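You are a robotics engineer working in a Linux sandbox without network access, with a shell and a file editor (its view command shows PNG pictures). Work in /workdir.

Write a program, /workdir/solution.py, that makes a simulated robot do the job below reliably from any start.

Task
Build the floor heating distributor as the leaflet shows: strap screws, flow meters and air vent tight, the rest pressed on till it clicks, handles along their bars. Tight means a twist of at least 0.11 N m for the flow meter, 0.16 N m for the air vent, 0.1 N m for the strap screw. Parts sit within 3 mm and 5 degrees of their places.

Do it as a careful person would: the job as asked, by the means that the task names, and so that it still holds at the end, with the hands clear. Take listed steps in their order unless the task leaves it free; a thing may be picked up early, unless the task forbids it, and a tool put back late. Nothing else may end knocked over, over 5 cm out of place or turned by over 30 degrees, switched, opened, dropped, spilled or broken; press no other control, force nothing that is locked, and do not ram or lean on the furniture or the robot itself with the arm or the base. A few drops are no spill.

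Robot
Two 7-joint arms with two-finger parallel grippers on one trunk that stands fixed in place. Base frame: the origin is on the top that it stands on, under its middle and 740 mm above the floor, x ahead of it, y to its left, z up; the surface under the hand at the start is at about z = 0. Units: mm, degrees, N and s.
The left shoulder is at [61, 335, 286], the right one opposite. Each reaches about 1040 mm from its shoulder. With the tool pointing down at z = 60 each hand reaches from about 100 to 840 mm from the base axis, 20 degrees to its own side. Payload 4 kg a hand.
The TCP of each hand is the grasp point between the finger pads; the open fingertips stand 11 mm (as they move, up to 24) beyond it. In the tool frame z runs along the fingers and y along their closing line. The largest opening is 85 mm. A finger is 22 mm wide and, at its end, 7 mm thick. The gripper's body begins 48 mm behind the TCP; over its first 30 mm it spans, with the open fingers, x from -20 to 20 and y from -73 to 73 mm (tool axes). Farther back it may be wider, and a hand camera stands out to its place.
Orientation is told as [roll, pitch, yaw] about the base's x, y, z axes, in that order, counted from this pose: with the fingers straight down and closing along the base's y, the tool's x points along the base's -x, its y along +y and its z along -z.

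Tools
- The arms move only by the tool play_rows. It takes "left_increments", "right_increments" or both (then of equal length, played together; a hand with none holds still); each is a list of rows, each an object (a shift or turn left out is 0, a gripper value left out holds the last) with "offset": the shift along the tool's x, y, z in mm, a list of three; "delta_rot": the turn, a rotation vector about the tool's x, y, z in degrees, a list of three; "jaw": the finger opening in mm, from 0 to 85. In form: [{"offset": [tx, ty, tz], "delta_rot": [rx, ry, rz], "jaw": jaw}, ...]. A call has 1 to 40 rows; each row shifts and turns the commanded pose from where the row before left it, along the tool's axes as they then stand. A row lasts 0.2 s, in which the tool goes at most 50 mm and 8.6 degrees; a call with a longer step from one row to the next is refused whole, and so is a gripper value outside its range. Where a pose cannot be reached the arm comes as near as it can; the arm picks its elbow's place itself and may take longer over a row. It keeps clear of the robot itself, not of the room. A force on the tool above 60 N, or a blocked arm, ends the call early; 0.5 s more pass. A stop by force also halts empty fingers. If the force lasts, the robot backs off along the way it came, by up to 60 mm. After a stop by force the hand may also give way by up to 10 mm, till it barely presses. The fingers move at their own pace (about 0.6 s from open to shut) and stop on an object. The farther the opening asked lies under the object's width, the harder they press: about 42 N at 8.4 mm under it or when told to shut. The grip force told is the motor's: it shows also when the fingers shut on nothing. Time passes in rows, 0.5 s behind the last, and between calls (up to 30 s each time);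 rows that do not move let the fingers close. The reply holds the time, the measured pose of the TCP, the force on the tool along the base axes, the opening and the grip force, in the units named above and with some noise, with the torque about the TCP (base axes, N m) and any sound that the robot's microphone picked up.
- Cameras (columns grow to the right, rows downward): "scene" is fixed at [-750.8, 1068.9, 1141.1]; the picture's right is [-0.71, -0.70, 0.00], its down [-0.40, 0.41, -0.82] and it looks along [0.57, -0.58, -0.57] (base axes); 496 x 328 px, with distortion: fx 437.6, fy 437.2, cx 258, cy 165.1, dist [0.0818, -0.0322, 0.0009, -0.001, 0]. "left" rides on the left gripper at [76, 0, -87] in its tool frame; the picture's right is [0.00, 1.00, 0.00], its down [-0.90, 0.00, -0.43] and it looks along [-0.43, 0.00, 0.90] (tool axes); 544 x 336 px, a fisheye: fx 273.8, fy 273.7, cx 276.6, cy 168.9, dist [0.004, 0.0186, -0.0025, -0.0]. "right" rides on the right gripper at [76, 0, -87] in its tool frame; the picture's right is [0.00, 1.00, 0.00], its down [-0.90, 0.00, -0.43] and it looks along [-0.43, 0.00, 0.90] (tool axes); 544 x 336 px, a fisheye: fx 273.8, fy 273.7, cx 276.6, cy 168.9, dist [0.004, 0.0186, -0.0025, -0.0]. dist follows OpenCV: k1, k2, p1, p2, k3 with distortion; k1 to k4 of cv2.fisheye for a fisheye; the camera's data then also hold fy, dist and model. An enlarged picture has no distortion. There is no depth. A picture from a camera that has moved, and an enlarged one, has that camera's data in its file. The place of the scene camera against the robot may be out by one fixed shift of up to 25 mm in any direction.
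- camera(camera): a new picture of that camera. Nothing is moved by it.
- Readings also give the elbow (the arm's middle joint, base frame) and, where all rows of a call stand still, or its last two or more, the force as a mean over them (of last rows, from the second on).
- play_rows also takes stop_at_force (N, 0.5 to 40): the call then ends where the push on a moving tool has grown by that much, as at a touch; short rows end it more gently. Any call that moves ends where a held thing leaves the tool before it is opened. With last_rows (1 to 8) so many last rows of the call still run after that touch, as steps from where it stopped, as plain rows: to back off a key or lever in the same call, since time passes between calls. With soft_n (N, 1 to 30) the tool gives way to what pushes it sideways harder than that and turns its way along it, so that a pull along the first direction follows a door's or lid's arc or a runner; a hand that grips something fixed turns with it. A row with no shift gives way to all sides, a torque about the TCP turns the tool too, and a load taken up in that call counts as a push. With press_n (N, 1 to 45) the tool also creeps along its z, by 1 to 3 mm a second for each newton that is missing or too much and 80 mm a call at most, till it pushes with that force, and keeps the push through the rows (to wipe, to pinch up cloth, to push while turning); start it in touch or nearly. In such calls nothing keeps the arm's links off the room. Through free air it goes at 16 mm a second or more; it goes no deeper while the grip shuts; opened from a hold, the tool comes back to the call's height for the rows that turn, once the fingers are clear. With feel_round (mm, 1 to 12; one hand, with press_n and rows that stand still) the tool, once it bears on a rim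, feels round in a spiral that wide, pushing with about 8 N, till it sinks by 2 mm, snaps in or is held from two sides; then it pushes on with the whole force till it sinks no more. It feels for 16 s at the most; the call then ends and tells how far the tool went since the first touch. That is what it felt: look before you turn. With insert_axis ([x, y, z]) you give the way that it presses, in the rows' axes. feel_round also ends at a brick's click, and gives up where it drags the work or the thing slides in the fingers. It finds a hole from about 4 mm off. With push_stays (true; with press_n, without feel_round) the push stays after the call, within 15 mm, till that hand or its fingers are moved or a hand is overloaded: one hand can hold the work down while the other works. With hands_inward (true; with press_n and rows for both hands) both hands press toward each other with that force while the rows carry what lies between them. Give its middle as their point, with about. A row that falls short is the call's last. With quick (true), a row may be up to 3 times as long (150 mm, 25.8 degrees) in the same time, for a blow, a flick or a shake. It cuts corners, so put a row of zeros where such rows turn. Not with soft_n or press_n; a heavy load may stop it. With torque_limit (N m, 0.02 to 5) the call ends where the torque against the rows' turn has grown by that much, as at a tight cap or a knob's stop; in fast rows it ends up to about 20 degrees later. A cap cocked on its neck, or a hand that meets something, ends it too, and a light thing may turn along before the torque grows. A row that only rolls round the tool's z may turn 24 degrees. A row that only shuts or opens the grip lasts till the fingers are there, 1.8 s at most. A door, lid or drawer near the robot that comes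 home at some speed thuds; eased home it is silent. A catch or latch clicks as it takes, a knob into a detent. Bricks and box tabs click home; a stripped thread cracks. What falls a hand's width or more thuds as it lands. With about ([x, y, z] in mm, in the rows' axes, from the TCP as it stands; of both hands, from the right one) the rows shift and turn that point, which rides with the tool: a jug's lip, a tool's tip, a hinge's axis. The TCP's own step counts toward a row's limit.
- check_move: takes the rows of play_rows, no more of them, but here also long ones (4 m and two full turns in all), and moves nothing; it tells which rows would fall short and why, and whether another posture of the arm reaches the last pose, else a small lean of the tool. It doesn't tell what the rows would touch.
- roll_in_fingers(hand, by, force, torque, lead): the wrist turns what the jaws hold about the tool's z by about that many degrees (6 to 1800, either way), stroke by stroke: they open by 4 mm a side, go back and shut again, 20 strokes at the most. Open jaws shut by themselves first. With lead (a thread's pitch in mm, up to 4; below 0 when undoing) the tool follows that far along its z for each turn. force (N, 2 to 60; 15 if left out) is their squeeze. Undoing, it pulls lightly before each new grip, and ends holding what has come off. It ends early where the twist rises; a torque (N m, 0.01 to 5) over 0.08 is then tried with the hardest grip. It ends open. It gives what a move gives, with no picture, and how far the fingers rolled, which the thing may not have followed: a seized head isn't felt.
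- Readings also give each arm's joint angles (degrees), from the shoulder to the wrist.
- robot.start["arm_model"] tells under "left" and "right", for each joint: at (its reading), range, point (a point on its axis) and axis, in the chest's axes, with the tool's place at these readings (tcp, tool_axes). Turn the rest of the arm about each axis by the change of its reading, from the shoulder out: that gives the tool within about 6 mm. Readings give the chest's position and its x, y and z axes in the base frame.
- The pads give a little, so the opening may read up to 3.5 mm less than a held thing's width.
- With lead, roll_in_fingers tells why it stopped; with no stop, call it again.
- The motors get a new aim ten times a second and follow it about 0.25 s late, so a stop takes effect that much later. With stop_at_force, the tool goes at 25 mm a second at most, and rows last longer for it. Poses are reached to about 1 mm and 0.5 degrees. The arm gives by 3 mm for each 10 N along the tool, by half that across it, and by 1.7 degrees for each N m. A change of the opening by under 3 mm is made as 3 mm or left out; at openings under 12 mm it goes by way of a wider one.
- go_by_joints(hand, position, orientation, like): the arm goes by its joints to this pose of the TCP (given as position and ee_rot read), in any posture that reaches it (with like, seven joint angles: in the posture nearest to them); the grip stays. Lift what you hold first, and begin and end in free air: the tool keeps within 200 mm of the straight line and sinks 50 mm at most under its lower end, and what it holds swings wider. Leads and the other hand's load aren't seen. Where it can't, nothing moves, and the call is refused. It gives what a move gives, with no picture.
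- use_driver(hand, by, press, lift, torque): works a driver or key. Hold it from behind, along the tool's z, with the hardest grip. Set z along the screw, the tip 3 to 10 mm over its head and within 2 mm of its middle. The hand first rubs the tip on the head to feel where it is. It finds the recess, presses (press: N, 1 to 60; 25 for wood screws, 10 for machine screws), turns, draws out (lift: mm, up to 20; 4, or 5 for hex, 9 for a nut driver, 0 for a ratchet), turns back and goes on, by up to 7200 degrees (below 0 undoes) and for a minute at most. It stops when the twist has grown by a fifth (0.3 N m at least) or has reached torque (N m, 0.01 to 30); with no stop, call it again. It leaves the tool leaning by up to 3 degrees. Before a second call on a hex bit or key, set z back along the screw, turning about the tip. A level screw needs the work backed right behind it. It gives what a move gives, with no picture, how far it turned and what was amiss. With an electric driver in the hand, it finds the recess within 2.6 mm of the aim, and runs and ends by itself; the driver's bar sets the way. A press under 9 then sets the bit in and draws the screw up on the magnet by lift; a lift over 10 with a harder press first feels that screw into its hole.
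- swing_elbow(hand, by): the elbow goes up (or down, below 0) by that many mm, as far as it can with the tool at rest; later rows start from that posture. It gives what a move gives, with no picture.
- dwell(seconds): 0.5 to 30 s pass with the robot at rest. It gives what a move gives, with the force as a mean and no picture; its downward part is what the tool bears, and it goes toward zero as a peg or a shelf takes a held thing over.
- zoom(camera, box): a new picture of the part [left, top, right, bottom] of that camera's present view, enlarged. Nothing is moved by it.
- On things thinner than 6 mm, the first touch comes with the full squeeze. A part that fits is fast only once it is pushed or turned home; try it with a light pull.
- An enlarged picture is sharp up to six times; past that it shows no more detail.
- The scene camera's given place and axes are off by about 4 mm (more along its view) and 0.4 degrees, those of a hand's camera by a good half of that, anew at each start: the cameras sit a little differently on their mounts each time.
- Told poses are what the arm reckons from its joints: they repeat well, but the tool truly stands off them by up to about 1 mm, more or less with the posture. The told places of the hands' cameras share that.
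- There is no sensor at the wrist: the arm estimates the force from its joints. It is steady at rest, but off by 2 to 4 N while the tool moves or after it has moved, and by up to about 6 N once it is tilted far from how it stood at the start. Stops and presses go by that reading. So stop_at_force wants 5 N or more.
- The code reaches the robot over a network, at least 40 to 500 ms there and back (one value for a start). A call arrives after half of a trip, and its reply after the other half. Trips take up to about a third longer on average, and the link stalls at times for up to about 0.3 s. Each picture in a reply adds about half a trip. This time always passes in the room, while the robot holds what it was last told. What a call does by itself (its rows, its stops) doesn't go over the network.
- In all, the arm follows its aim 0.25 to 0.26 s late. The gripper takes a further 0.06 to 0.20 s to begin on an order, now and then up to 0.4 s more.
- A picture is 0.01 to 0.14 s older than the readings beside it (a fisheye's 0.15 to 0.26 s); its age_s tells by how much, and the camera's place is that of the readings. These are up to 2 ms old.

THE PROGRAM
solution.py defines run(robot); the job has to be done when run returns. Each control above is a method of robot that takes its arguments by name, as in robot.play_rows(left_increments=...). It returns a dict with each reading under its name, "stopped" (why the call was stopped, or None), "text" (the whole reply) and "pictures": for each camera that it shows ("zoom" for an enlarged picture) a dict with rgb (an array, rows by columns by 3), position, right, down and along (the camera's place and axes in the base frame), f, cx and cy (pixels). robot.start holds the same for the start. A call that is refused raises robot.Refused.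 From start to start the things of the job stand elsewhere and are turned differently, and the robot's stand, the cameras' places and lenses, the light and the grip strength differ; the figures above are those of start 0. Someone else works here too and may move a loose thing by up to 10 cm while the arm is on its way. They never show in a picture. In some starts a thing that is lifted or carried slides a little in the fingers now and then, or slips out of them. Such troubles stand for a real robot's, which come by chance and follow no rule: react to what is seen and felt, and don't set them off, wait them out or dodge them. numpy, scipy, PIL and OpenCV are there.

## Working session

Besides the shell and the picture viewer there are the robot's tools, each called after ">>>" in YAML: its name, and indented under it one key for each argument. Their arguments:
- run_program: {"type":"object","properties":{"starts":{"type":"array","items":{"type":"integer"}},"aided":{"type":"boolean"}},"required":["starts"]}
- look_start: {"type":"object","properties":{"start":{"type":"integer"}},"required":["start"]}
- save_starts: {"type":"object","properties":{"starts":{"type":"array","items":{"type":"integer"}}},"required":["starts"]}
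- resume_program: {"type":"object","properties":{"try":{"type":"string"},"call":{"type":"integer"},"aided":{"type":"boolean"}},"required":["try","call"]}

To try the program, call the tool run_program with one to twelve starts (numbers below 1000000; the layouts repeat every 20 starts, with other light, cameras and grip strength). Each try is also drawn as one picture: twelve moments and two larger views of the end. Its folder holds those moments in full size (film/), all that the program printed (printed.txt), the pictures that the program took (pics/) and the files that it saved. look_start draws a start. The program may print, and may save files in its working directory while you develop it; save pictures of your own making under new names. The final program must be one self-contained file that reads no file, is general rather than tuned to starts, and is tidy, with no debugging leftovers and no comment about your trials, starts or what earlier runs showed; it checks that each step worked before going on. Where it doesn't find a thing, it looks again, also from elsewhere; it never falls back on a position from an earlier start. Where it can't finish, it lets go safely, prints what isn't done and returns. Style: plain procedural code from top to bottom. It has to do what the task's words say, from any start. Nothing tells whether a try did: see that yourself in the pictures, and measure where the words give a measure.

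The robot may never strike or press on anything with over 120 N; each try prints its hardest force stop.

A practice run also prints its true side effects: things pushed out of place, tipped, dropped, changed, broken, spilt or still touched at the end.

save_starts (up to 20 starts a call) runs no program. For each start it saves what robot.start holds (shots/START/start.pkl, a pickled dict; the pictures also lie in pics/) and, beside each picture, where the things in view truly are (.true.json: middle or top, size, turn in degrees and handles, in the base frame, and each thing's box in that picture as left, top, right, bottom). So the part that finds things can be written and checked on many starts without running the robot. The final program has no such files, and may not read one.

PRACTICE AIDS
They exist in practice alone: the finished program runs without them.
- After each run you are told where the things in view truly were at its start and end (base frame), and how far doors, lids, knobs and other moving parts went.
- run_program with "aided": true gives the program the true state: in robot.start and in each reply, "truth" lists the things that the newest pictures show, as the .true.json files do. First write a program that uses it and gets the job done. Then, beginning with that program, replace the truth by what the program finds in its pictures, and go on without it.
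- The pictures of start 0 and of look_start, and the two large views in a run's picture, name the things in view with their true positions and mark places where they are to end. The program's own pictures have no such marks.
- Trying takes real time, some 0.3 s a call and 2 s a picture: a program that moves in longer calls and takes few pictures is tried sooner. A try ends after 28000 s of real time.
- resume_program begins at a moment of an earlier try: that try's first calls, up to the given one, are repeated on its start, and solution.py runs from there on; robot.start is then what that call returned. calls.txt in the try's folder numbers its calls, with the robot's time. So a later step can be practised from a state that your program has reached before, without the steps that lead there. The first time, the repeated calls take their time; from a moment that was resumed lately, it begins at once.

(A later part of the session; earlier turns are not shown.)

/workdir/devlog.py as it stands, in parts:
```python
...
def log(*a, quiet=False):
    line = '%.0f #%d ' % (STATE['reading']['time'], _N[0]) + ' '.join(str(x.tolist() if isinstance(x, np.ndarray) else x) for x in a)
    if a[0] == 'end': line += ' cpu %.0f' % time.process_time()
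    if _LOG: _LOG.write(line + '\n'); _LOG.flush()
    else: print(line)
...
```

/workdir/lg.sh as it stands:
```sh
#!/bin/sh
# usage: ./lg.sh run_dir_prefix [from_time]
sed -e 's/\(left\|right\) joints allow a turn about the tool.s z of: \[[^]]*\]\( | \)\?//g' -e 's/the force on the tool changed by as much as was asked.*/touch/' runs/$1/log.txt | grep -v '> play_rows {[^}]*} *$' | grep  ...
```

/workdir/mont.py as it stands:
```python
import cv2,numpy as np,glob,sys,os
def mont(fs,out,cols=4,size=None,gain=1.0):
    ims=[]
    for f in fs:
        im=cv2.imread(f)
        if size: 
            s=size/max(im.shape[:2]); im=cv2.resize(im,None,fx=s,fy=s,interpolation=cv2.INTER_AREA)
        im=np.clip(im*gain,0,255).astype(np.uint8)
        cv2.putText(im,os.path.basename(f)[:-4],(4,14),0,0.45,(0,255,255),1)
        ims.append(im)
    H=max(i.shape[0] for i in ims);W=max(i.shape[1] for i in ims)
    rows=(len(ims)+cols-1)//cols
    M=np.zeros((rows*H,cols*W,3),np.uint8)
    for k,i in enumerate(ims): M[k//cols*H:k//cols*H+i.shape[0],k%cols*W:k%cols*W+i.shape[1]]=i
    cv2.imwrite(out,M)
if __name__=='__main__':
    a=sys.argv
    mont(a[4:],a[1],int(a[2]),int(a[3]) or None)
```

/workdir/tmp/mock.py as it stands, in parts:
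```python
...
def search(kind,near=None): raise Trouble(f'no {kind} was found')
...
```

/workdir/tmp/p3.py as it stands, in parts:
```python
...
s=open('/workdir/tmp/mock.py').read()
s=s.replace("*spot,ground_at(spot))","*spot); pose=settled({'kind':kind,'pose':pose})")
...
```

```bash
cd /workdir; W=200 ./lg.sh 038_start7 1127 2300 | grep -v roll_in | head -70; ls runs/038_start7/*_t_screw* runs/038_start14/*_t_screw* runs/038_start6/*_t_screw*
```

```text
1127 #504   floor [0.1, 0.2, -0.5]
1606 #517   top screw 0.1 force 0 snapped False
1606 #517 trouble the screw is not home
1649 #534   measure screw [146.4, 196.5, 4.6] 0.51 0.4 
1649 #534 pick screw right [146.0, 197.0, 5.0] cost 1.1 tilt 0 True 1
1657 #539   measure screw [146.3, 196.4, 4.6] 0.47 0.46 
1663 #542   grip right 4.5 of 5
1666 #545   hold screw moved 0.2 edges 0.80 w 4.5 [0.2, -0.2, -0.3][-0.0, -0.8, 0.0] 
1679 #554   both screw [-3.5, -1.9, -0.6][-0.0, 1.9, 0.0] 0.7 0.7 2 
1685 #557   grip left 0.0 of 10.5
1686 #558 trouble the fingers shut to 0 mm on the screw
1701 #568   both screw [-0.0, -0.1, -0.4][-0.0, -3.6, -0.0] 0.68 0.68 2 
1707 #571   grip left 0.0 of 10.5
1708 #572 trouble the fingers shut to 0 mm on the screw
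1722 #582   both screw [1.9, 0.6, 0.9][0.0, 1.6, 0.0] 0.76 0.6 2 
1729 #585   grip left 10.4 of 10.5
1733 #590   both screw [-1.3, -0.1, 1.8][1.2, 0.4, -0.3] 0.68 0.63 2 
1746 #596   hold screw moved 0.8 edges 0.66 w 10.4 [0.0, -0.7, -0.6][-0.0, -0.7, -0.0] ERR [0, 1, 40] tilt 0/0
1746 #597   host strap [0.2, 0.2] 0.77
1750 #599   down screw [0.5, -0.0, 13.5]
1767 #600     > play_rows {'press_n': 7, 'feel_round': 4} the left tool went since the first touch: [3.3, -2.8, -1.0]
1768 #601   felt screw [3.8, -3.2, 12.4]
1780 #608   both screw [-2.4, 0.2, -0.0][-2.0, -12.0, -0.4] 0.6 0.6 2 ERR [1, -1, 37] tilt 12/0
1790 #611 trouble the screw has slid in the fingers
1793 #613 aside screw [162.0, 23.0, 43.0]
1834 #632   measure screw [163.6, 32.4, 4.6] 0.67 0.54 
1834 #632 pick screw left [164.0, 32.0, 5.0] cost 0.2 tilt 0 True 1
1840 #636   measure screw [163.7, 32.5, 4.6] 0.49 0.54 
1847 #639   grip left 4.8 of 5
1850 #642   hold screw moved 0.9 edges 0.61 w 4.8 [0.1, -0.8, -0.2][-0.0, -0.5, 0.0] 
1865 #651   both screw [-0.1, -0.0, 1.0][-0.0, -1.3, -0.0] 0.61 0.61 2 
1872 #654   grip right 10.9 of 10.5
1876 #659   both screw [-0.3, 0.5, -0.6][0.8, -0.1, 0.5] 0.69 0.64 2 
1885 #662 aside screw [350.0, 150.0, 34.0]
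1914 #676   measure screw [337.3, 157.7, 4.6] 0.7 0.5 
1914 #676 pick screw left [337.0, 158.0, 5.0] cost 0.3 tilt 0 True 1
1923 #681   measure screw [337.4, 157.5, 4.6] 0.54 0.48 
1930 #684   grip left 4.8 of 5
1933 #687   hold screw moved 1.1 edges 0.41 w 4.8 [0.2, -0.9, 0.2][0.0, -1.5, 0.0] 
1933 #687   both screw [0.9, -0.7, -1.4][-0.0, 3.2, -0.0] 0.61 0.4 1 
1948 #696   both screw [-0.9, 0.3, 2.3][0.0, -1.8, -0.0] 0.61 0.61 2 
1954 #699   grip right 10.9 of 10.5
1958 #704   both screw [-0.2, 0.4, -0.2][0.6, 1.2, 0.0] 0.68 0.68 2 
1971 #710   hold screw moved 0.4 edges 0.66 w 10.9 [-0.1, 0.3, -0.1][-0.0, -0.7, -0.0] ERR [-1, 0, 40] tilt 0/0
1971 #711   host strap [1.4, -1.6] 0.67
1975 #713   down screw [0.0, 0.2, 13.6]
1992 #714     > play_rows {'press_n': 7, 'feel_round': 4} the right tool went since the first touch: [0.8, 0.0, 0.2]
1993 #715   felt screw [0.8, 0.0, 13.7]
2006 #722   both screw [-0.9, 0.2, 0.9][-2.3, -3.6, 0.0] 0.68 0.68 2 ERR [1, -1, 37] tilt 4/0
2017 #725 trouble the screw did not go onto its seat
2022 #730   hold screw moved 0.5 edges 0.63 w 10.4 [0.4, -0.3, 0.1][0.0, 0.8, -0.0] ERR [0, -1, 40] tilt 0/0
2022 #731   host strap [1.5, 0.4] 0.71
2026 #733   down screw [0.5, -0.1, 13.9]
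2043 #734     > play_rows {'press_n': 7, 'feel_round': 4} the right tool went since the first touch: [-2.5, 1.7, -1.0]
2044 #735   felt screw [-1.8, 1.6, 12.9]
2057 #742   both screw [-0.3, 0.0, -0.5][1.0, -0.8, 0.1] 0.64 0.64 2 ERR [0, -1, 40] tilt 1/0
2068 #745 trouble the screw did not go onto its seat
2073 #749   hold screw moved 0.8 edges 0.63 w 10.4 [-0.2, 0.6, -0.4][-0.0, 0.6, 0.0] ERR [3, -2, 39] tilt 0/0
2073 #750   host strap [-0.9, 0.3] 0.6
2076 #752   down screw [0.8, -0.2, 14.8]
2093 #753     > play_rows {'press_n': 7, 'feel_round': 4} the right tool went since the first touch: [2.1, -5.4, 0.4]
2094 #754   felt screw [1.4, -7.6, 14.7]
2107 #761   both screw [0.0, -0.9, 0.1][4.7, 1.7, 0.2] 0.58 0.58 2 ERR [2, -7, 40] tilt 5/0
2118 #764 trouble the screw did not go onto its seat
2119 #765 aside screw [414.0, 147.0, 35.0]
2160 #783   measure screw [419.7, 159.3, 4.6] 0.56 0.52 
2160 #783 pick screw left [420.0, 159.0, 5.0] cost 0.4 tilt 0 True 1
2171 #788   measure screw [419.7, 159.4, 4.6] 0.55 0.52 
2178 #791   grip left 4.8 of 5
2181 #794   hold screw moved 0.3 edges 0.57 w 4.8 [0.2, 0.6, -0.5][-0.0, -1.0, 0.0] 
runs/038_start14/d0416_032_t_screw.jpg
runs/038_start14/d0521_041_t_screw.jpg
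runs/038_start6/d0698_066_t_screw.jpg
runs/038_start6/d1284_100_t_screw.jpg
runs/038_start7/d0471_042_t_screw.jpg
runs/038_start7/d0597_055_t_screw.jpg
runs/038_start7/d0711_074_t_screw.jpg
runs/038_start7/d0731_078_t_screw.jpg
runs/038_start7/d0750_082_t_screw.jpg
runs/038_start7/d0821_093_t_screw.jpg
runs/038_start7/d0890_104_t_screw.jpg
runs/038_start7/d1531_126_t_screw.jpg
runs/038_start7/d1552_130_t_screw.jpg
runs/038_start7/d1573_134_t_screw.jpg
```

```bash
cd /workdir && t=$(grep 'done strap' runs/038_start6/log.txt | tail -1 | cut -d' ' -f1); W=200 ./lg.sh 038_start6 $t 2000 | head -90
```

```text
726 #404   top strap -0.7 force 45 snapped False
726 #404 done strap
740 #411   measure screw [596.3, 485.3, 4.6] 0.58 0.51 
740 #411 pick screw left [596.0, 485.0, 5.0] cost 0.6 tilt 0 True 1
752 #417   measure screw [596.5, 485.3, 4.6] 0.53 0.57 
758 #420   grip left 4.3 of 5
761 #423   hold screw moved 0.2 edges 0.58 w 4.3 [0.2, 0.2, -0.5][-0.0, -0.1, 0.0] 
786 #435   both screw [-0.1, 0.1, 0.6][0.0, 0.2, 0.0] 0.61 0.61 2 
792 #438   grip right 10.8 of 10.5
796 #443   both screw [-0.0, -0.5, -0.2][-0.1, 1.5, 0.0] 0.75 0.75 2 
806 #446 aside screw [328.0, -133.0, 34.0]
834 #458   measure screw [337.6, -142.3, 4.6] 0.53 0.43 
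841 #460 pick screw right [338.0, -142.0, 5.0] cost 0.4 tilt 0 True 1
849 #465   measure screw [337.5, -142.6, 4.6] 0.55 0.4 
856 #468   grip right 4.3 of 5
858 #471   hold screw moved 0.8 edges 0.77 w 4.3 [-0.6, -0.1, -0.4][0.0, -0.2, 0.0] 
871 #479   both screw [3.2, 1.0, 2.9][-0.0, 0.1, -0.0] 0.7 0.58 2 
871 #479 trouble the screw has slid in the fingers
878 #482 aside screw [211.0, -76.0, 27.0]
918 #498   measure screw [222.4, -81.7, 4.6] 0.47 0.45 
918 #498 pick screw left [222.0, -82.0, 5.0] cost 0.3 tilt 0 True 1
929 #503   measure screw [222.5, -81.5, 4.6] 0.44 0.46 
935 #506   grip left 4.3 of 5
938 #509   hold screw moved 0.7 edges 0.53 w 4.3 [-0.4, -0.4, -0.2][0.0, 0.1, 0.0] 
956 #519   both screw [0.3, 0.8, 0.9][-0.0, 0.0, 0.0] 0.51 0.51 2 
963 #522   grip right 10.4 of 10.5
967 #527   both screw [-0.0, -0.1, -0.4][0.1, 2.1, 0.0] 0.74 0.74 2 
976 #530 aside screw [172.0, -47.0, 34.0]
1009 #546   measure screw [162.8, -42.3, 4.6] 0.59 0.5 
1009 #546 pick screw left [163.0, -42.0, 5.0] cost 0.3 tilt 0 True 1
1019 #551   measure screw [162.8, -42.1, 4.6] 0.51 0.56 
1026 #554   grip left 4.3 of 5
1028 #557   hold screw moved 0.6 edges 0.57 w 4.3 [-0.4, 0.2, -0.4][0.0, -0.2, -0.0] 
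1030 #558     > play_rows {} stopped in row 2 (left hand): the held thing left the tool
1030 #558 trouble the left hand was stopped in row 2 (left hand): the held thing left the tool; the commanded pose is now the measured one
1070 #574   sweep screw 2 [149.0, -33.0, 5.0]0.54
1070 #574 found screw [149.0, -33.0, 5.0] [-1.0, 0.0, 0.2] 
1112 #591   measure screw [150.0, -32.1, 4.6] 0.64 0.58 
1112 #591 pick screw left [150.0, -32.0, 5.0] cost 0.4 tilt 0 True 1
1127 #598   measure screw [150.1, -31.9, 4.6] 0.53 0.57 
1134 #601   grip left 4.3 of 5
1136 #604   hold screw moved 0.1 edges 0.52 w 4.3 [0.2, 0.1, -0.3][-0.0, -0.6, 0.0] 
1155 #614   both screw [0.0, 0.6, 1.1][-0.0, -1.2, 0.0] 0.54 0.54 2 
1162 #617   grip right 10.4 of 10.5
1166 #622   both screw [0.3, -0.1, -0.6][-0.7, 2.0, 0.0] 0.74 0.74 2 
1175 #625 aside screw [328.0, -133.0, 34.0]
1225 #644   measure screw [343.1, -145.5, 4.6] 0.07 0.02 
1225 #644 trouble the screw is not where it was
1251 #655   sweep screw 2 [342.0, -163.0, 5.0]0.57
1251 #655 found screw [342.0, -163.0, 5.0] [-1.0, 0.0, 0.2] 
1267 #664   measure screw [342.1, -162.2, 4.6] 0.57 0.43 
1267 #664 pick screw right [342.0, -162.0, 5.0] cost 0.3 tilt 0 True 1
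1274 #668   measure screw [341.9, -162.2, 4.6] 0.51 0.4 
1280 #671   grip right 4.9 of 5
1283 #674   hold screw moved 0.5 edges 0.58 w 4.9 [-0.1, -0.6, -0.2][0.0, -0.4, -0.0] 
1298 #683   both screw [-0.7, -0.1, 0.3][-0.0, -0.5, -0.0] 0.73 0.73 2 
1304 #686   grip left 10.8 of 10.5
1308 #691   both screw [-0.5, 0.2, 0.4][-0.0, 0.5, -0.0] 0.71 0.71 2 
1320 #697   hold screw moved 0.4 edges 0.70 w 10.8 [0.1, -0.2, -0.8][-0.0, -0.8, -0.0] 
1320 #698   host strap [-1.4, -0.2] 0.67
1324 #700   down screw [-0.7, 0.4, 4.9]
1332 #708   floor [-0.5, -0.5, 0.2]
1369 #709     > roll_in_fingers {'hand': 'left', 'by': 1800, 'force': 30, 'lead': 0.05, 'torque': 0.15000000000000002} heard: thud, thud, thud, thud | fingers rolled: 400.0 | strokes: 3 | stopped: the
1376 #714   top screw -3.8 force 0 snapped False
1376 #714 trouble the screw is not home
1397 #725   measure screw [277.2, 580.3, 4.6] 0.67 0.51 ERR [-1, 0, 1] tilt 79/79
1397 #725 pick screw left [277.0, 580.0, 5.0] cost 0.4 tilt 0 True 1
1407 #730   measure screw [277.3, 580.3, 4.6] 0.51 0.53 ERR [-1, 0, 1] tilt 79/79
1414 #733   grip left 4.9 of 5
1416 #736   hold screw moved 0.6 edges 0.61 w 4.9 [-0.3, -0.2, -0.4][-0.0, -0.4, 0.0] ERR [0, 0, 1] tilt 79/79
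1445 #748   both screw [-0.6, -0.3, 0.2][0.0, 2.3, 0.0] 0.64 0.64 2 ERR [0, -1, 1] tilt 42/40
1451 #751   grip right 10.4 of 10.5
1455 #756   both screw [-0.7, 0.2, 0.2][1.1, -3.9, 0.1] 0.61 0.61 2 ERR [1, 0, 0] tilt 41/40
1465 #759 aside screw [368.0, -152.0, 34.0]
1505 #775   measure screw [364.9, -140.7, 4.6] 0.57 0.49 ERR [1, 0, 1] tilt 79/79
1505 #775 pick screw left [365.0, -141.0, 5.0] cost 0.2 tilt 0 True 1
1510 #779   measure screw [364.8, -140.6, 4.6] 0.5 0.52 ERR [1, 0, 1] tilt 79/79
1517 #782   grip left 4.9 of 5
1520 #785   hold screw moved 0.1 edges 0.56 w 4.9 [0.2, 0.0, -0.2][0.0, 0.3, -0.0] ERR [1, 0, 0] tilt 79/79
1536 #794   both screw [-0.1, -0.1, 1.0][0.0, 0.5, -0.0] 0.55 0.55 2 ERR [1, 0, 0] tilt 39/40
1542 #797   grip right 10.8 of 10.5
1546 #802   both screw [-0.5, -0.6, -1.1][1.6, 0.8, 0.0] 0.77 0.57 2 ERR [0, -1, 0] tilt 41/41
1555 #805 aside screw [207.0, -73.0, 43.0]
1596 #822   measure screw [224.3, -88.6, 4.6] 0.23 0.1 ERR [8, -2, 1] tilt 79/79
1596 #822 trouble the screw is not where it was
1622 #833   sweep screw 2 [216.0, -87.0, 5.0]0.58
1674 #879   sweep screw 12 [216.0, -87.0, 5.0]0.58 [217.0, -88.0, 5.0]0.58
1751 #939   sweep screw 16 [216.0, -87.0, 5.0]0.58 [217.0, -88.0, 5.0]0.58 [217.0, -88.0, 5.0]0.62
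1751 #939 found screw [217.0, -88.0, 5.0] [-1.0, 0.0, 0.2] ERR [1, -1, 1] tilt 79/79
1771 #948   measure screw [217.3, -87.3, 4.6] 0.54 0.42 ERR [1, 0, 1] tilt 79/79
```

```bash
cd /workdir && W=190 ./lg.sh 038_start13 290 2250 | grep -v 'roll_in\|   hold\|   grip' | head -120; head -5 runs/038_start13/calls.txt
```

```text
335 #182 survey plate[319,-40,40]0.59 leaflet[602,-40,133]0.00 cradle[354,-274,14]0.00 cradle[354,196,14]0.00 driver[311,-560,14]0.73 flowbar[344,195,41]0.67 returnbar[379,-328,36]0.62 strap
357 #186   measure flow bar [344.8, 194.6, 41.1] 0.73 0.58 ERR [-1, 0, -1] tilt 0/0
357 #186 pick flow bar left [345.0, 195.0, 41.0] cost 0.1 tilt 0 True 0
363 #190   measure flow bar [344.6, 194.6, 41.1] 0.57 0.55 ERR [-1, 0, -1] tilt 0/0
370 #193   height flow bar 1.0
396 #205   both flow bar [-0.4, 0.6, -0.2][0.0, -0.0, -0.0] 0.6 0.6 2 ERR [-1, -1, 1] tilt 0/0
414 #210     > play_rows {} stopped in row 2 (left hand): the held thing left the tool
414 #210 trouble the left hand was stopped in row 2 (left hand): the held thing left the tool; the commanded pose is now the measured one
442 #221   sweep flow bar 2 [343.0, 184.0, 41.0]0.76
442 #221 found flow bar [343.0, 184.0, 41.0] [-0.0, 0.0, 1.0] ERR [-2, 0, -1] tilt 0/0
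472 #231   measure flow bar [343.7, 183.4, 41.1] 0.69 0.64 ERR [-1, -1, -1] tilt 0/0
472 #231 pick flow bar left [344.0, 183.0, 41.0] cost 0.1 tilt 0 True 0
484 #236   measure flow bar [343.7, 183.5, 41.1] 0.58 0.6 ERR [-1, -1, -1] tilt 0/0
492 #239   height flow bar 0.7
514 #253   host plate [0.1, 0.3] 0.7
524 #257   down flow bar [0.2, -0.0, -1.9]
540 #267   top flow bar -0.5 force 45 snapped False
540 #267 done flow bar
554 #274   measure return bar [379.3, -329.1, 36.1] 0.71 0.62 ERR [-1, 0, 0] tilt 0/0
554 #274 pick return bar right [379.0, -329.0, 36.0] cost 0.0 tilt 0 True 0
561 #278   measure return bar [379.2, -329.0, 36.1] 0.69 0.61 ERR [-1, 0, 0] tilt 0/0
568 #281   height return bar 0.3
588 #290     > go_by_joints {'hand': 'right', 'position': [266.9074480489746, -30.339052364163187, 120.47323264451596], 'orientation': [0.0, 0.0, -90.0340219199333]} stopped (right hand): th
588 #290 trouble the right hand was stopped (right hand): the held thing left the tool; the commanded pose is now the measured one
602 #298   sweep return bar 2 [265.0, -39.0, 69.0]0.69
602 #298 found return bar [265.0, -39.0, 69.0] [0.0, 0.8, 0.6] ERR [-2, 0, -1] tilt 56/55
636 #310   measure return bar [265.0, -39.6, 69.6] 0.75 0.73 ERR [-1, 0, 0] tilt 55/55
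636 #310 pick return bar left [265.0, -40.0, 70.0] cost 12.1 tilt 0 False -1
653 #316   measure return bar [265.0, -39.6, 69.9] 0.54 0.7 ERR [-1, 0, 0] tilt 55/55
664 #320 trouble the fingers shut to 47 mm on the return bar
706 #335   measure return bar [264.3, -39.7, 69.8] 0.75 0.67 ERR [-2, 0, 0] tilt 54/54
706 #335 pick return bar right [264.0, -40.0, 70.0] cost 12.2 tilt 0 False -1
718 #340   measure return bar [264.4, -39.7, 70.1] 0.64 0.64 ERR [-2, 0, 0] tilt 54/54
730 #344 aside return bar [545.0, -342.0, 37.0]
780 #362   measure return bar [558.0, -336.0, 25.2] 0.23 0.17 ERR [-2, 15, 5] tilt 64/90
780 #362 trouble the return bar is not where it was
792 #368   sweep return bar 2 [559.0, -351.0, 20.0]0.68
792 #368 found return bar [559.0, -351.0, 20.0] [-0.0, 1.0, -0.0] ERR [-1, 0, 0] tilt 90/90
805 #375   measure return bar [558.9, -350.7, 20.0] 0.73 0.65 ERR [-1, 0, 0] tilt 90/90
805 #375 pick return bar right [559.0, -351.0, 20.0] cost 0.2 tilt 0 True 2
814 #379   measure return bar [558.8, -350.7, 20.0] 0.67 0.61 ERR [-1, 0, 0] tilt 90/90
850 #396   both return bar [1.7, -0.4, 0.5][-0.0, 0.4, 0.0] 0.55 0.55 2 ERR [-1, 0, 0] tilt 45/45
862 #404   both return bar [0.0, 0.7, -0.3][0.0, 0.0, -0.0] 0.5 0.5 2 ERR [-1, -1, 0] tilt 45/45
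904 #419   both return bar [0.5, -1.2, -1.0][-0.0, 0.1, 0.0] 0.63 0.63 2 ERR [0, 0, 1] tilt 0/0
917 #424   host plate [0.5, -0.6] 0.68
924 #428   down return bar [-0.1, -0.3, 41.9]
932 #429     > play_rows {'press_n': 10, 'feel_round': 4} the left tool went since the first touch: [-0.1, 2.5, -14.9] | stopped in row 4 (left hand): it sank and bears again, or is held fro
933 #430   felt return bar [-0.1, 2.0, 27.0]
938 #432   centred return bar [-0.2, 1.9, 26.9]
952 #439   both return bar [-1.0, 0.0, 27.5][0.1, 1.9, -0.0] 0.57 0.29 2 ERR [0, 0, 1] tilt 1/0
965 #442 trouble the return bar has slid in the fingers
968 #444 aside return bar [581.0, 373.0, 72.0]
1031 #466   measure return bar [597.5, 342.6, 36.1] 0.7 0.63 ERR [-1, -1, 0] tilt 0/0
1031 #466 pick return bar left [598.0, 343.0, 36.0] cost 0.2 tilt 0 True 0
1046 #472   measure return bar [597.5, 342.7, 36.1] 0.63 0.59 ERR [-1, -1, 0] tilt 0/0
1054 #475   height return bar 0.4
1095 #492   both return bar [0.6, -0.5, 7.1][0.0, -0.5, 0.0] 0.57 0.57 2 ERR [-1, 0, 2] tilt 0/0
1107 #497   host plate [-0.1, 0.6] 0.64
1114 #499   down return bar [-0.1, -0.1, 1.3]
1130 #509   top return bar 0.0 force 45 snapped False
1130 #509 done return bar
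1146 #517   measure strap [472.4, -143.2, 7.5] 0.95 0.96 ERR [-2, 0, -1] tilt 0/0
1146 #517 pick strap right [472.0, -143.0, 7.0] cost 0.2 tilt 0 True 0
1156 #522   measure strap [472.5, -143.1, 7.5] 0.92 0.93 ERR [-1, 0, -1] tilt 0/0
1164 #525   height strap -0.2
1186 #538   host plate [-0.6, -0.0] 0.73
1194 #541   hook -1.7 [-2.3, 0.1, -0.5] [1.3, -68.0, 1.8]
1197 #543   down strap [0.4, -0.3, 2.8]
1215 #544     > play_rows {'press_n': 10, 'feel_round': 2} the right tool went since the first touch: [0.4, -0.2, 0.0]
1216 #545   felt strap [0.9, -0.4, 2.6]
1233 #553   both strap [-0.2, -0.2, 1.2][-0.0, 0.5, -0.1] 0.69 0.69 2 ERR [0, 1, 1] tilt 0/0
1248 #557 trouble the strap did not go onto its seat
1253 #563   host plate [0.1, -0.1] 0.7
1261 #566   hook -2.1 [-2.7, -0.9, -2.0] [1.7, -67.6, 2.2]
1265 #568   down strap [0.8, -0.0, 1.7]
1282 #569     > play_rows {'press_n': 10, 'feel_round': 2} the right tool went since the first touch: [-2.4, -0.4, 0.0]
1283 #570   felt strap [-1.7, -0.7, 1.7]
1300 #580   top strap -0.2 force 45 snapped False
1300 #580 done strap
1307 #584   measure strap [188.1, 88.5, 7.5] 0.94 0.94 ERR [-2, 0, -1] tilt 0/0
1307 #584 pick strap right [188.0, 89.0, 7.0] cost 0.1 tilt 0 True 1
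1312 #588   measure strap [188.3, 88.7, 7.5] 0.93 0.92 ERR [-2, 0, -1] tilt 0/0
1320 #591   height strap -0.3
1329 #596     > play_rows {} stopped in row 1 (right hand): the held thing left the tool
1331 #597 trouble the strap has slipped
1362 #611   measure strap [186.5, 85.6, 7.5] 0.86 0.83 ERR [-1, 0, -1] tilt 0/0
1362 #611 pick strap left [186.0, 86.0, 7.0] cost 0.2 tilt 0 True 1
1378 #617   measure strap [186.6, 85.8, 7.5] 0.88 0.8 ERR [0, 0, -1] tilt 0/0
1385 #620   height strap 0.0
1408 #633   host plate [-0.0, -0.1] 0.66
1416 #636   hook -2.7 [2.6, -0.2, 0.7] [-1.5, 67.0, 2.2]
1420 #638   down strap [0.3, 0.9, 3.8]
1437 #639     > play_rows {'press_n': 10, 'feel_round': 2} the left tool went since the first touch: [-1.1, -1.1, -4.4]
1438 #640   felt strap [-0.9, -0.2, -0.6]
1455 #650   top strap -0.4 force 45 snapped False
1455 #650 done strap
1464 #655   measure screw [552.9, 299.0, 4.6] 0.06 0.01 
1464 #655 trouble the screw is not where it was
1477 #662   sweep screw 2 [517.0, 220.0, 5.0]0.61
1477 #662 found screw [517.0, 220.0, 5.0] [-1.0, 0.0, 0.2] ERR [-1, 0, 1] tilt 79/79
1492 #670   measure screw [517.3, 220.4, 4.6] 0.49 0.46 ERR [-1, 0, 1] tilt 79/79
1492 #670 pick screw left [517.0, 220.0, 5.0] cost 2.5 tilt 0 True 1
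1498 #674   measure screw [517.3, 220.3, 4.6] 0.49 0.48 ERR [-1, 0, 1] tilt 79/79
1534 #691   both screw [0.6, 0.9, 0.4][-0.0, -0.3, -0.0] 0.57 0.57 2 ERR [-1, -1, 1] tilt 40/40
1547 #699   both screw [0.1, -0.4, -0.7][0.6, 0.9, 0.0] 0.77 0.77 2 ERR [-1, -1, 1] tilt 40/40
1557 #702 aside screw [160.0, -7.0, 34.0]
1601 #720   measure screw [161.4, -25.6, 4.6] 0.52 0.48 ERR [-1, -1, 1] tilt 79/79
1613 #723 pick screw right [161.0, -26.0, 5.0] cost 0.2 tilt 0 True 1
1625 #729   measure screw [161.0, -25.4, 4.6] 0.4 0.49 ERR [-1, 0, 1] tilt 79/79
1650 #741   both screw [0.4, -0.7, -0.3][-0.0, 1.9, 0.0] 0.49 0.29 2 ERR [-1, 0, 0] tilt 77/78
1686 #756   both screw [-0.3, -0.2, -0.0][0.0, -0.4, 0.0] 0.56 0.56 2 ERR [-1, 0, 1] tilt 39/39
1698 #764   both screw [-0.8, -0.1, 0.0][-1.2, 3.8, 0.1] 0.7 0.7 2 ERR [-1, 0, 0] tilt 38/38
1707 #767 aside screw [161.0, 46.0, 35.0]
1745 #783   measure screw [158.3, 54.6, 4.6] 0.54 0.45 ERR [-2, 0, 1] tilt 79/79
1745 #783 pick screw right [158.0, 55.0, 5.0] cost 0.3 tilt 0 True 1
1759 #789   measure screw [158.2, 54.6, 4.6] 0.44 0.47 ERR [-2, 0, 1] tilt 79/79
1778 #798     > go_by_joints {'hand': 'right', 'position': [339.9009780173245, -14.346961880499313, 240.67232267692106], 'orientation': [0.0, -39.500000000000064, 90.0]} heard: thud | stoppe
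1778 #798 trouble the right hand was stopped (right hand): the held thing left the tool; the commanded pose is now the measured one
1819 #813   sweep screw 2
1920 #875   sweep screw 16
1 1.7 s play_rows
2 4.1 s play_rows
3 7.7 s go_by_joints
4 11.1 s go_by_joints
5 14.6 s go_by_joints
```

```bash
cd /workdir && cat > tmp/slips.py <<'EOF'
import glob,re,sys
for d in sorted(sum((glob.glob(f'runs/{p}_start*') for p in sys.argv[1:]),[])):
    n=0; out=[]; last=None; kind=''
    for l in open(d+'/log.txt'):
        w=l.split(); t=int(w[0])
        if w[2]=='pick': kind=' '.join(w[3:5]).replace(' left','').replace(' right',''); ho=0
        if w[2]=='grip': n+=1; last=t; ho+=1
        if w[2] in('down','aside','done'): last=None if w[2]!='aside' else last
        if last and ('left the tool' in l and '>' in w[:3]) : out.append(f'DROP {kind} g{n}{"h" if ho>1 else ""} +{t-last}s@{t}'); last=None
        m=re.search(r'both (.*?) \[(.*?)\]\[(.*?)\]',l)
        if m and last:
            a=[abs(float(x)) for x in m[2].split(',')]; b=[abs(float(x)) for x in m[3].split(',')]
            if max(a)>3.8 or max(b)>5: out.append(f'slide {kind} g{n} {max(a):.0f}mm {max(b):.0f}deg +{t-last}s@{t}')
    print(d[5:],n,'grips:','; '.join(out))
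EOF
python tmp/slips.py 035 036 037 038
```

```text
035_start0 27 grips: 
035_start2 30 grips: DROP return bar g2 +31s@380
035_start4 5 grips: 
035_start5 17 grips: Traceback (most recent call last):
  File "/workdir/tmp/slips.py", line 4, in <module>
    for l in open(d+'/log.txt'):
             ~~~~^^^^^^^^^^^^^^
FileNotFoundError: [Errno 2] No such file or directory: 'runs/036_start4/log.txt'
```

```bash
cd /workdir && python tmp/slips.py 037 038
```

```text
037_start1 6 grips: DROP return bar g1 +3s@428
037_start10 26 grips: 
037_start13 49 grips: 
037_start14 56 grips: slide actuator g22 2mm 8deg +4s@2503; DROP air vent g29 +3s@2967; DROP red handle g37 +7s@3570
037_start3 1 grips: DROP flow bar g1 +31s@344
037_start4 37 grips: DROP actuator g24 +5s@2466
037_start6 16 grips: DROP strap g10 +29s@1053
037_start7 10 grips: DROP strap g5 +5s@783
037_start8 31 grips: slide flow bar g1 4mm 1deg +19s@339; DROP screw g7 +3s@929; slide lock ring g28 4mm 0deg +14s@2176; slide lock ring g31 17mm 2deg +14s@2322
037_start9 33 grips: slide flow bar g2 8mm 0deg +17s@446; slide cap g31 1mm 6deg +3s@2926
038_start1 33 grips: 
038_start10 33 grips: slide return bar g2 7mm 1deg +22s@382; slide screw g6 8mm 1deg +28s@901
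038_start13 20 grips: DROP flow bar g1 +36s@414; DROP return bar g3 +12s@588; slide return bar g8 7mm 0deg +33s@1095; DROP strap g10 +3s@1329; DROP screw g16 +11s@1778
038_start14 20 grips: 
038_start3 33 grips: 
038_start6 24 grips: slide return bar g1 6mm 1deg +48s@399; DROP screw g11 +4s@1030
038_start7 25 grips: slide flow bar g1 6mm 1deg +40s@378; DROP screw g22h +2s@2868
038_start8 31 grips: DROP screw g5 +2s@596
```

```bash
cd /workdir && for d in runs/038_start*; do echo == $d; grep -E 'host plate|hook|down strap|felt strap|top strap|strap did not|hold strap|both strap' $d/log.txt | awk '/hold strap/{s=1} s' | cut -d' ' -f3- | tr -s ' ' | sed -e 's/ force.*//; s/ERR.*//; s/edges.* w / w /; s/trouble the strap did not.*/FAIL/; s/, /,/g' | grep -v 'hold\|host' | cut -c1-110 | tr '\n' ';'; echo; done
```

```text
== runs/038_start1
 hook -1.4 [-0.9,-0.3,-1.5] [1.3,-68.3,1.7]; down strap [-0.1,-0.4,1.2]; felt strap [-0.8,-0.9,0.9]; top strap -0.2; hook -2.6 [2.0,-0.4,-1.4] [1.6,-67.1,2.0]; down strap [0.2,0.5,1.2]; felt strap [2.0,-0.5,1.0]; top strap -0.3;
== runs/038_start10
 hook -1.1 [-1.9,-1.0,-0.1] [-1.8,68.6,2.0]; down strap [0.1,-0.3,3.0]; felt strap [-1.6,-0.4,2.9]; both strap [-1.4,0.1,1.3][0.0,-0.3,0.0] 0.66 0.66 2 ;FAIL; hook -1.4 [3.6,1.4,-1.6] [1.6,68.3,3.0]; down strap [-0.2,-0.1,2.9]; felt strap [-0.8,0.0,2.6]; both strap [1.4,-0.2,1.0][-0.0,0.2,0.0] 0.64 0.64 2 ;FAIL; hook -1.4 [-3.5,-1.3,0.3] [-1.9,68.3,3.4]; down strap [-0.5,-0.6,1.3]; felt strap [-0.5,-0.8,1.4]; top strap -0.0; hook -2.3 [4.0,1.0,1.3] [1.4,-67.4,2.1]; down strap [0.2,0.9,4.4]; felt strap [-0.8,1.2,0.1]; top strap -0.5;
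== runs/038_start13
 hook -1.7 [-2.3,0.1,-0.5] [1.3,-68.0,1.8]; down strap [0.4,-0.3,2.8]; felt strap [0.9,-0.4,2.6]; both strap [-0.2,-0.2,1.2][-0.0,0.5,-0.1] 0.69 0.69 2 ;FAIL; hook -2.1 [-2.7,-0.9,-2.0] [1.7,-67.6,2.2]; down strap [0.8,-0.0,1.7]; felt strap [-1.7,-0.7,1.7]; top strap -0.2; hook -2.7 [2.6,-0.2,0.7] [-1.5,67.0,2.2]; down strap [0.3,0.9,3.8]; felt strap [-0.9,-0.2,-0.6]; top strap -0.4;
== runs/038_start14
 hook -1.8 [2.5,0.6,-2.8] [-1.6,-67.9,2.8]; down strap [1.0,0.4,-0.1]; top strap 0.1; hook -2.4 [0.9,0.1,-0.6] [2.2,-67.3,2.4]; down strap [0.1,0.3,0.9]; top strap -0.1;
== runs/038_start3
 hook -2.7 [2.1,0.7,-1.3] [-2.1,-67.0,2.1]; down strap [0.0,0.0,0.4]; top strap 0.3; hook -1.7 [-0.3,0.8,-0.3] [1.8,68.0,2.2]; down strap [-0.2,0.3,2.4]; felt strap [-1.5,-0.4,2.5]; both strap [-0.1,-0.0,-1.0][0.0,0.0,-0.0] 0.73 0.73 2 ;FAIL; hook -2.0 [-2.5,-1.4,0.0] [1.5,67.7,2.3]; down strap [0.3,0.2,2.8]; felt strap [-0.9,-0.6,2.7]; both strap [-0.2,-0.1,-0.5][0.0,-0.1,0.0] 0.7 0.7 2 ;FAIL; hook -2.0 [4.6,0.6,-0.5] [1.3,-67.7,1.8]; down strap [0.7,-0.1,1.5]; felt strap [-0.9,-0.1,1.2]; top strap -0.3;
== runs/038_start6
 hook -1.3 [-3.3,-0.1,-1.0] [-0.7,68.4,1.8]; down strap [-0.2,-0.3,1.8]; felt strap [-2.1,0.5,1.5]; top strap -0.2; hook 0.1 [-3.2,-0.2,-1.4] [-1.7,-69.8,1.9]; down strap [-0.5,0.8,1.5]; felt strap [-1.9,-0.6,1.5]; top strap -0.7;
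== runs/038_start7
 hook -2.9 [2.6,0.7,-0.6] [-1.3,-66.8,2.7]; down strap [0.2,0.1,-0.1]; top strap -0.1; hook -1.7 [-2.8,0.5,0.9] [-1.5,-68.0,2.8]; down strap [0.1,0.7,2.1]; felt strap [-0.6,1.0,2.0]; top strap -0.4;
== runs/038_start8
 hook -1.5 [-1.4,1.5,0.7] [1.6,-68.2,2.1]; down strap [0.0,0.1,1.6]; felt strap [-0.9,-0.5,1.6]; top strap -0.2; hook -2.3 [3.6,1.2,-0.9] [1.5,-67.4,2.0]; down strap [0.7,0.6,1.8]; felt strap [1.7,0.7,0.4]; top strap -0.5;
```

```bash
cd /workdir && ls runs/038_start7/d05[5-9]*_s_screw.jpg; python mont.py tmp/o.png 4 400 $(ls runs/038_start7/d05[5-9]*_s_screw.jpg | head -8)
```

```text
runs/038_start7/d0554_046_s_screw.jpg
runs/038_start7/d0554_047_s_screw.jpg
runs/038_start7/d0568_048_s_screw.jpg
runs/038_start7/d0568_049_s_screw.jpg
runs/038_start7/d0582_050_s_screw.jpg
runs/038_start7/d0582_051_s_screw.jpg
runs/038_start7/d0590_052_s_screw.jpg
runs/038_start7/d0590_053_s_screw.jpg
```

View /workdir/tmp/o.png

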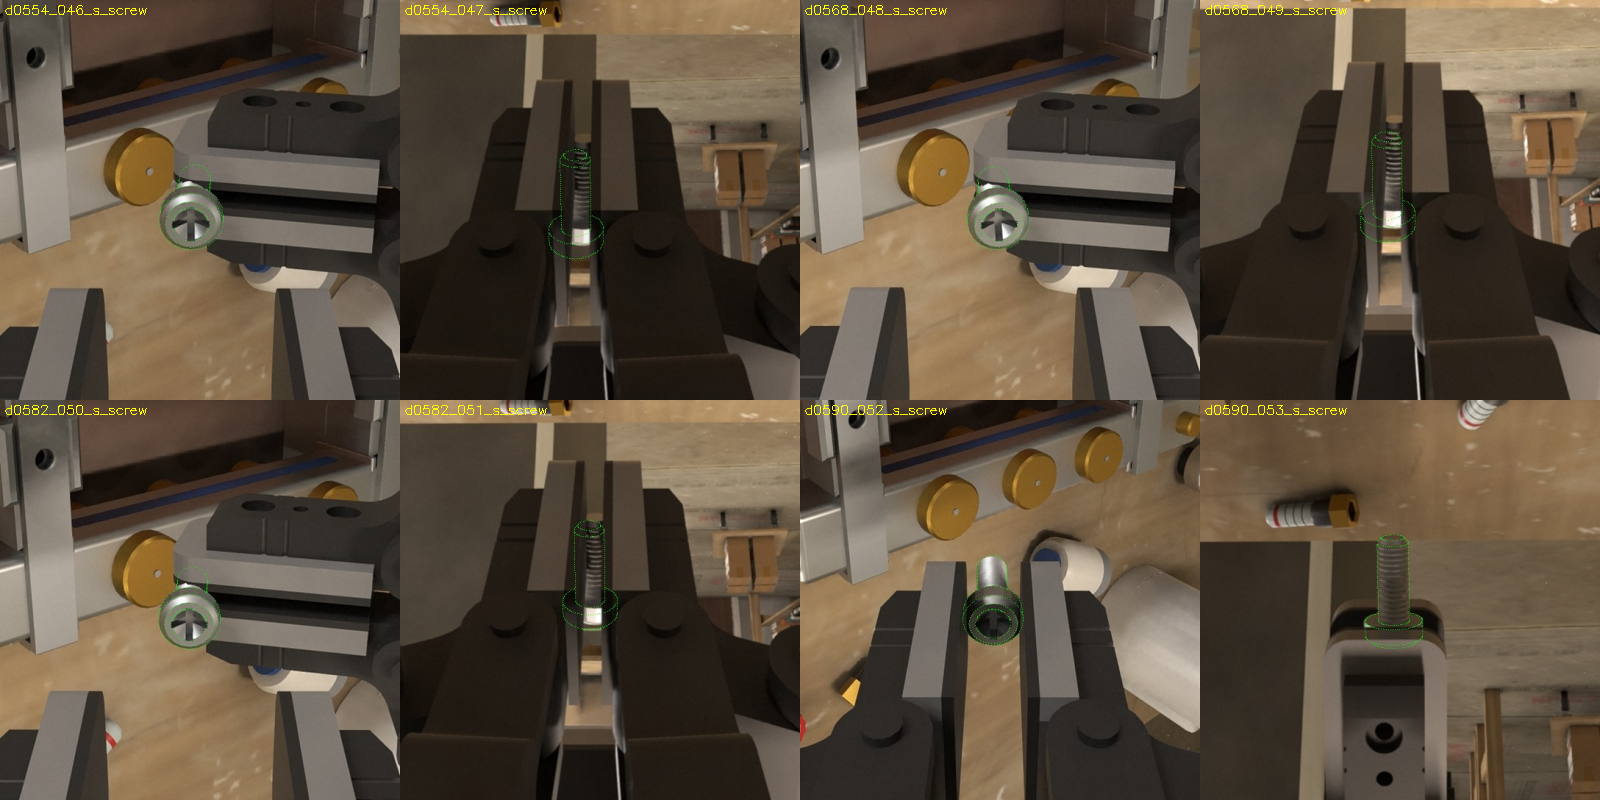

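```bash
cd /workdir && ls runs/038_start14/*_m_screw.jpg | wc -l; python mont.py tmp/o.png 4 400 $(ls runs/038_start14/*_m_screw.jpg | tail -n +7 | head -12); W=170 ./lg.sh 038_start14 1250 1800 | grep -v 'roll_in' | head -40
```

```text
37
1279 #540   top screw 7.6 force 0 snapped False
1284 #544   floor [-0.2, 0.3, -0.2]
1343 #552   top screw 0.3 force 0 snapped False
1343 #552 done screw
1356 #558   measure screw [320.7, -232.9, 73.5] 0.55 0.91 
1356 #558 trouble there is no room to take the screw
1370 #566   measure screw [320.3, -232.7, 73.9] 0.33 0.68 
1370 #566 trouble the screw is not where it was
1399 #576   sweep screw 2 [315.0, -183.0, 22.0]0.49
1399 #576 found screw [315.0, -183.0, 22.0] [-0.0, 0.0, -1.0] ERR [0, 0, 0] tilt 180/180
1441 #590   measure screw [315.3, -183.0, 22.0] 0.43 0.85 ERR [0, 0, 0] tilt 180/180
1441 #590 pick screw right [315.0, -183.0, 22.0] cost 4.1 tilt 0 True 1
1455 #596   measure screw [315.2, -183.1, 22.0] 0.44 0.82 ERR [0, 0, 0] tilt 180/180
1462 #599   grip right 0.0 of 5
1464 #600 trouble the fingers shut to 0 mm on the screw
1494 #613   measure screw [315.4, -183.2, 22.0] 0.53 0.87 ERR [0, 0, 0] tilt 180/180
1494 #613 pick screw left [315.0, -183.0, 22.0] cost 4.5 tilt 0 True 1
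1508 #619   measure screw [315.4, -183.3, 22.0] 0.39 0.69 ERR [0, 0, 0] tilt 180/180
1513 #621 trouble the fingers met something 3 mm over the screw
1547 #635   measure screw [315.1, -183.1, 22.0] 0.5 0.84 ERR [0, 0, 0] tilt 180/180
1547 #635 pick screw right [315.0, -183.0, 22.0] cost 6.2 tilt 0 True 1
1554 #639   measure screw [315.0, -183.2, 22.0] 0.39 0.82 ERR [0, 0, 0] tilt 180/180
1561 #642   grip right 0.0 of 5
1563 #643 trouble the fingers shut to 0 mm on the screw
1589 #655   measure screw [314.8, -183.9, 22.0] 0.49 0.81 ERR [0, -1, 0] tilt 180/180
1589 #655 pick screw left [315.0, -184.0, 22.0] cost 6.6 tilt 0 True 1
1607 #662   measure screw [314.8, -183.9, 22.0] 0.46 0.69 ERR [0, -1, 0] tilt 180/180
1614 #665   grip left 0.0 of 5
1615 #666 trouble the fingers shut to 0 mm on the screw
1638 #677   measure screw [315.1, -184.0, 22.0] 0.45 0.76 ERR [0, -1, 0] tilt 180/180
1638 #677 pick screw left [315.0, -184.0, 22.0] cost 8.7 tilt 0 True 1
1649 #682   measure screw [315.0, -184.0, 22.0] 0.42 0.72 ERR [0, -1, 0] tilt 180/180
1656 #685   grip left 0.0 of 5
1657 #686 trouble the fingers shut to 0 mm on the screw
1698 #701   measure screw [315.1, -183.1, 22.0] 0.46 0.83 ERR [0, 0, 0] tilt 180/180
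1698 #701 pick screw right [315.0, -183.0, 22.0] cost 8.4 tilt 0 True 1
1713 #708   measure screw [315.0, -183.2, 22.0] 0.43 0.81 ERR [0, 0, 0] tilt 180/180
1720 #711   grip right 0.0 of 5
1721 #712 trouble the fingers shut to 0 mm on the screw
1748 #724   measure screw [315.1, -183.2, 22.0] 0.58 0.86 ERR [0, 0, 0] tilt 180/180
```

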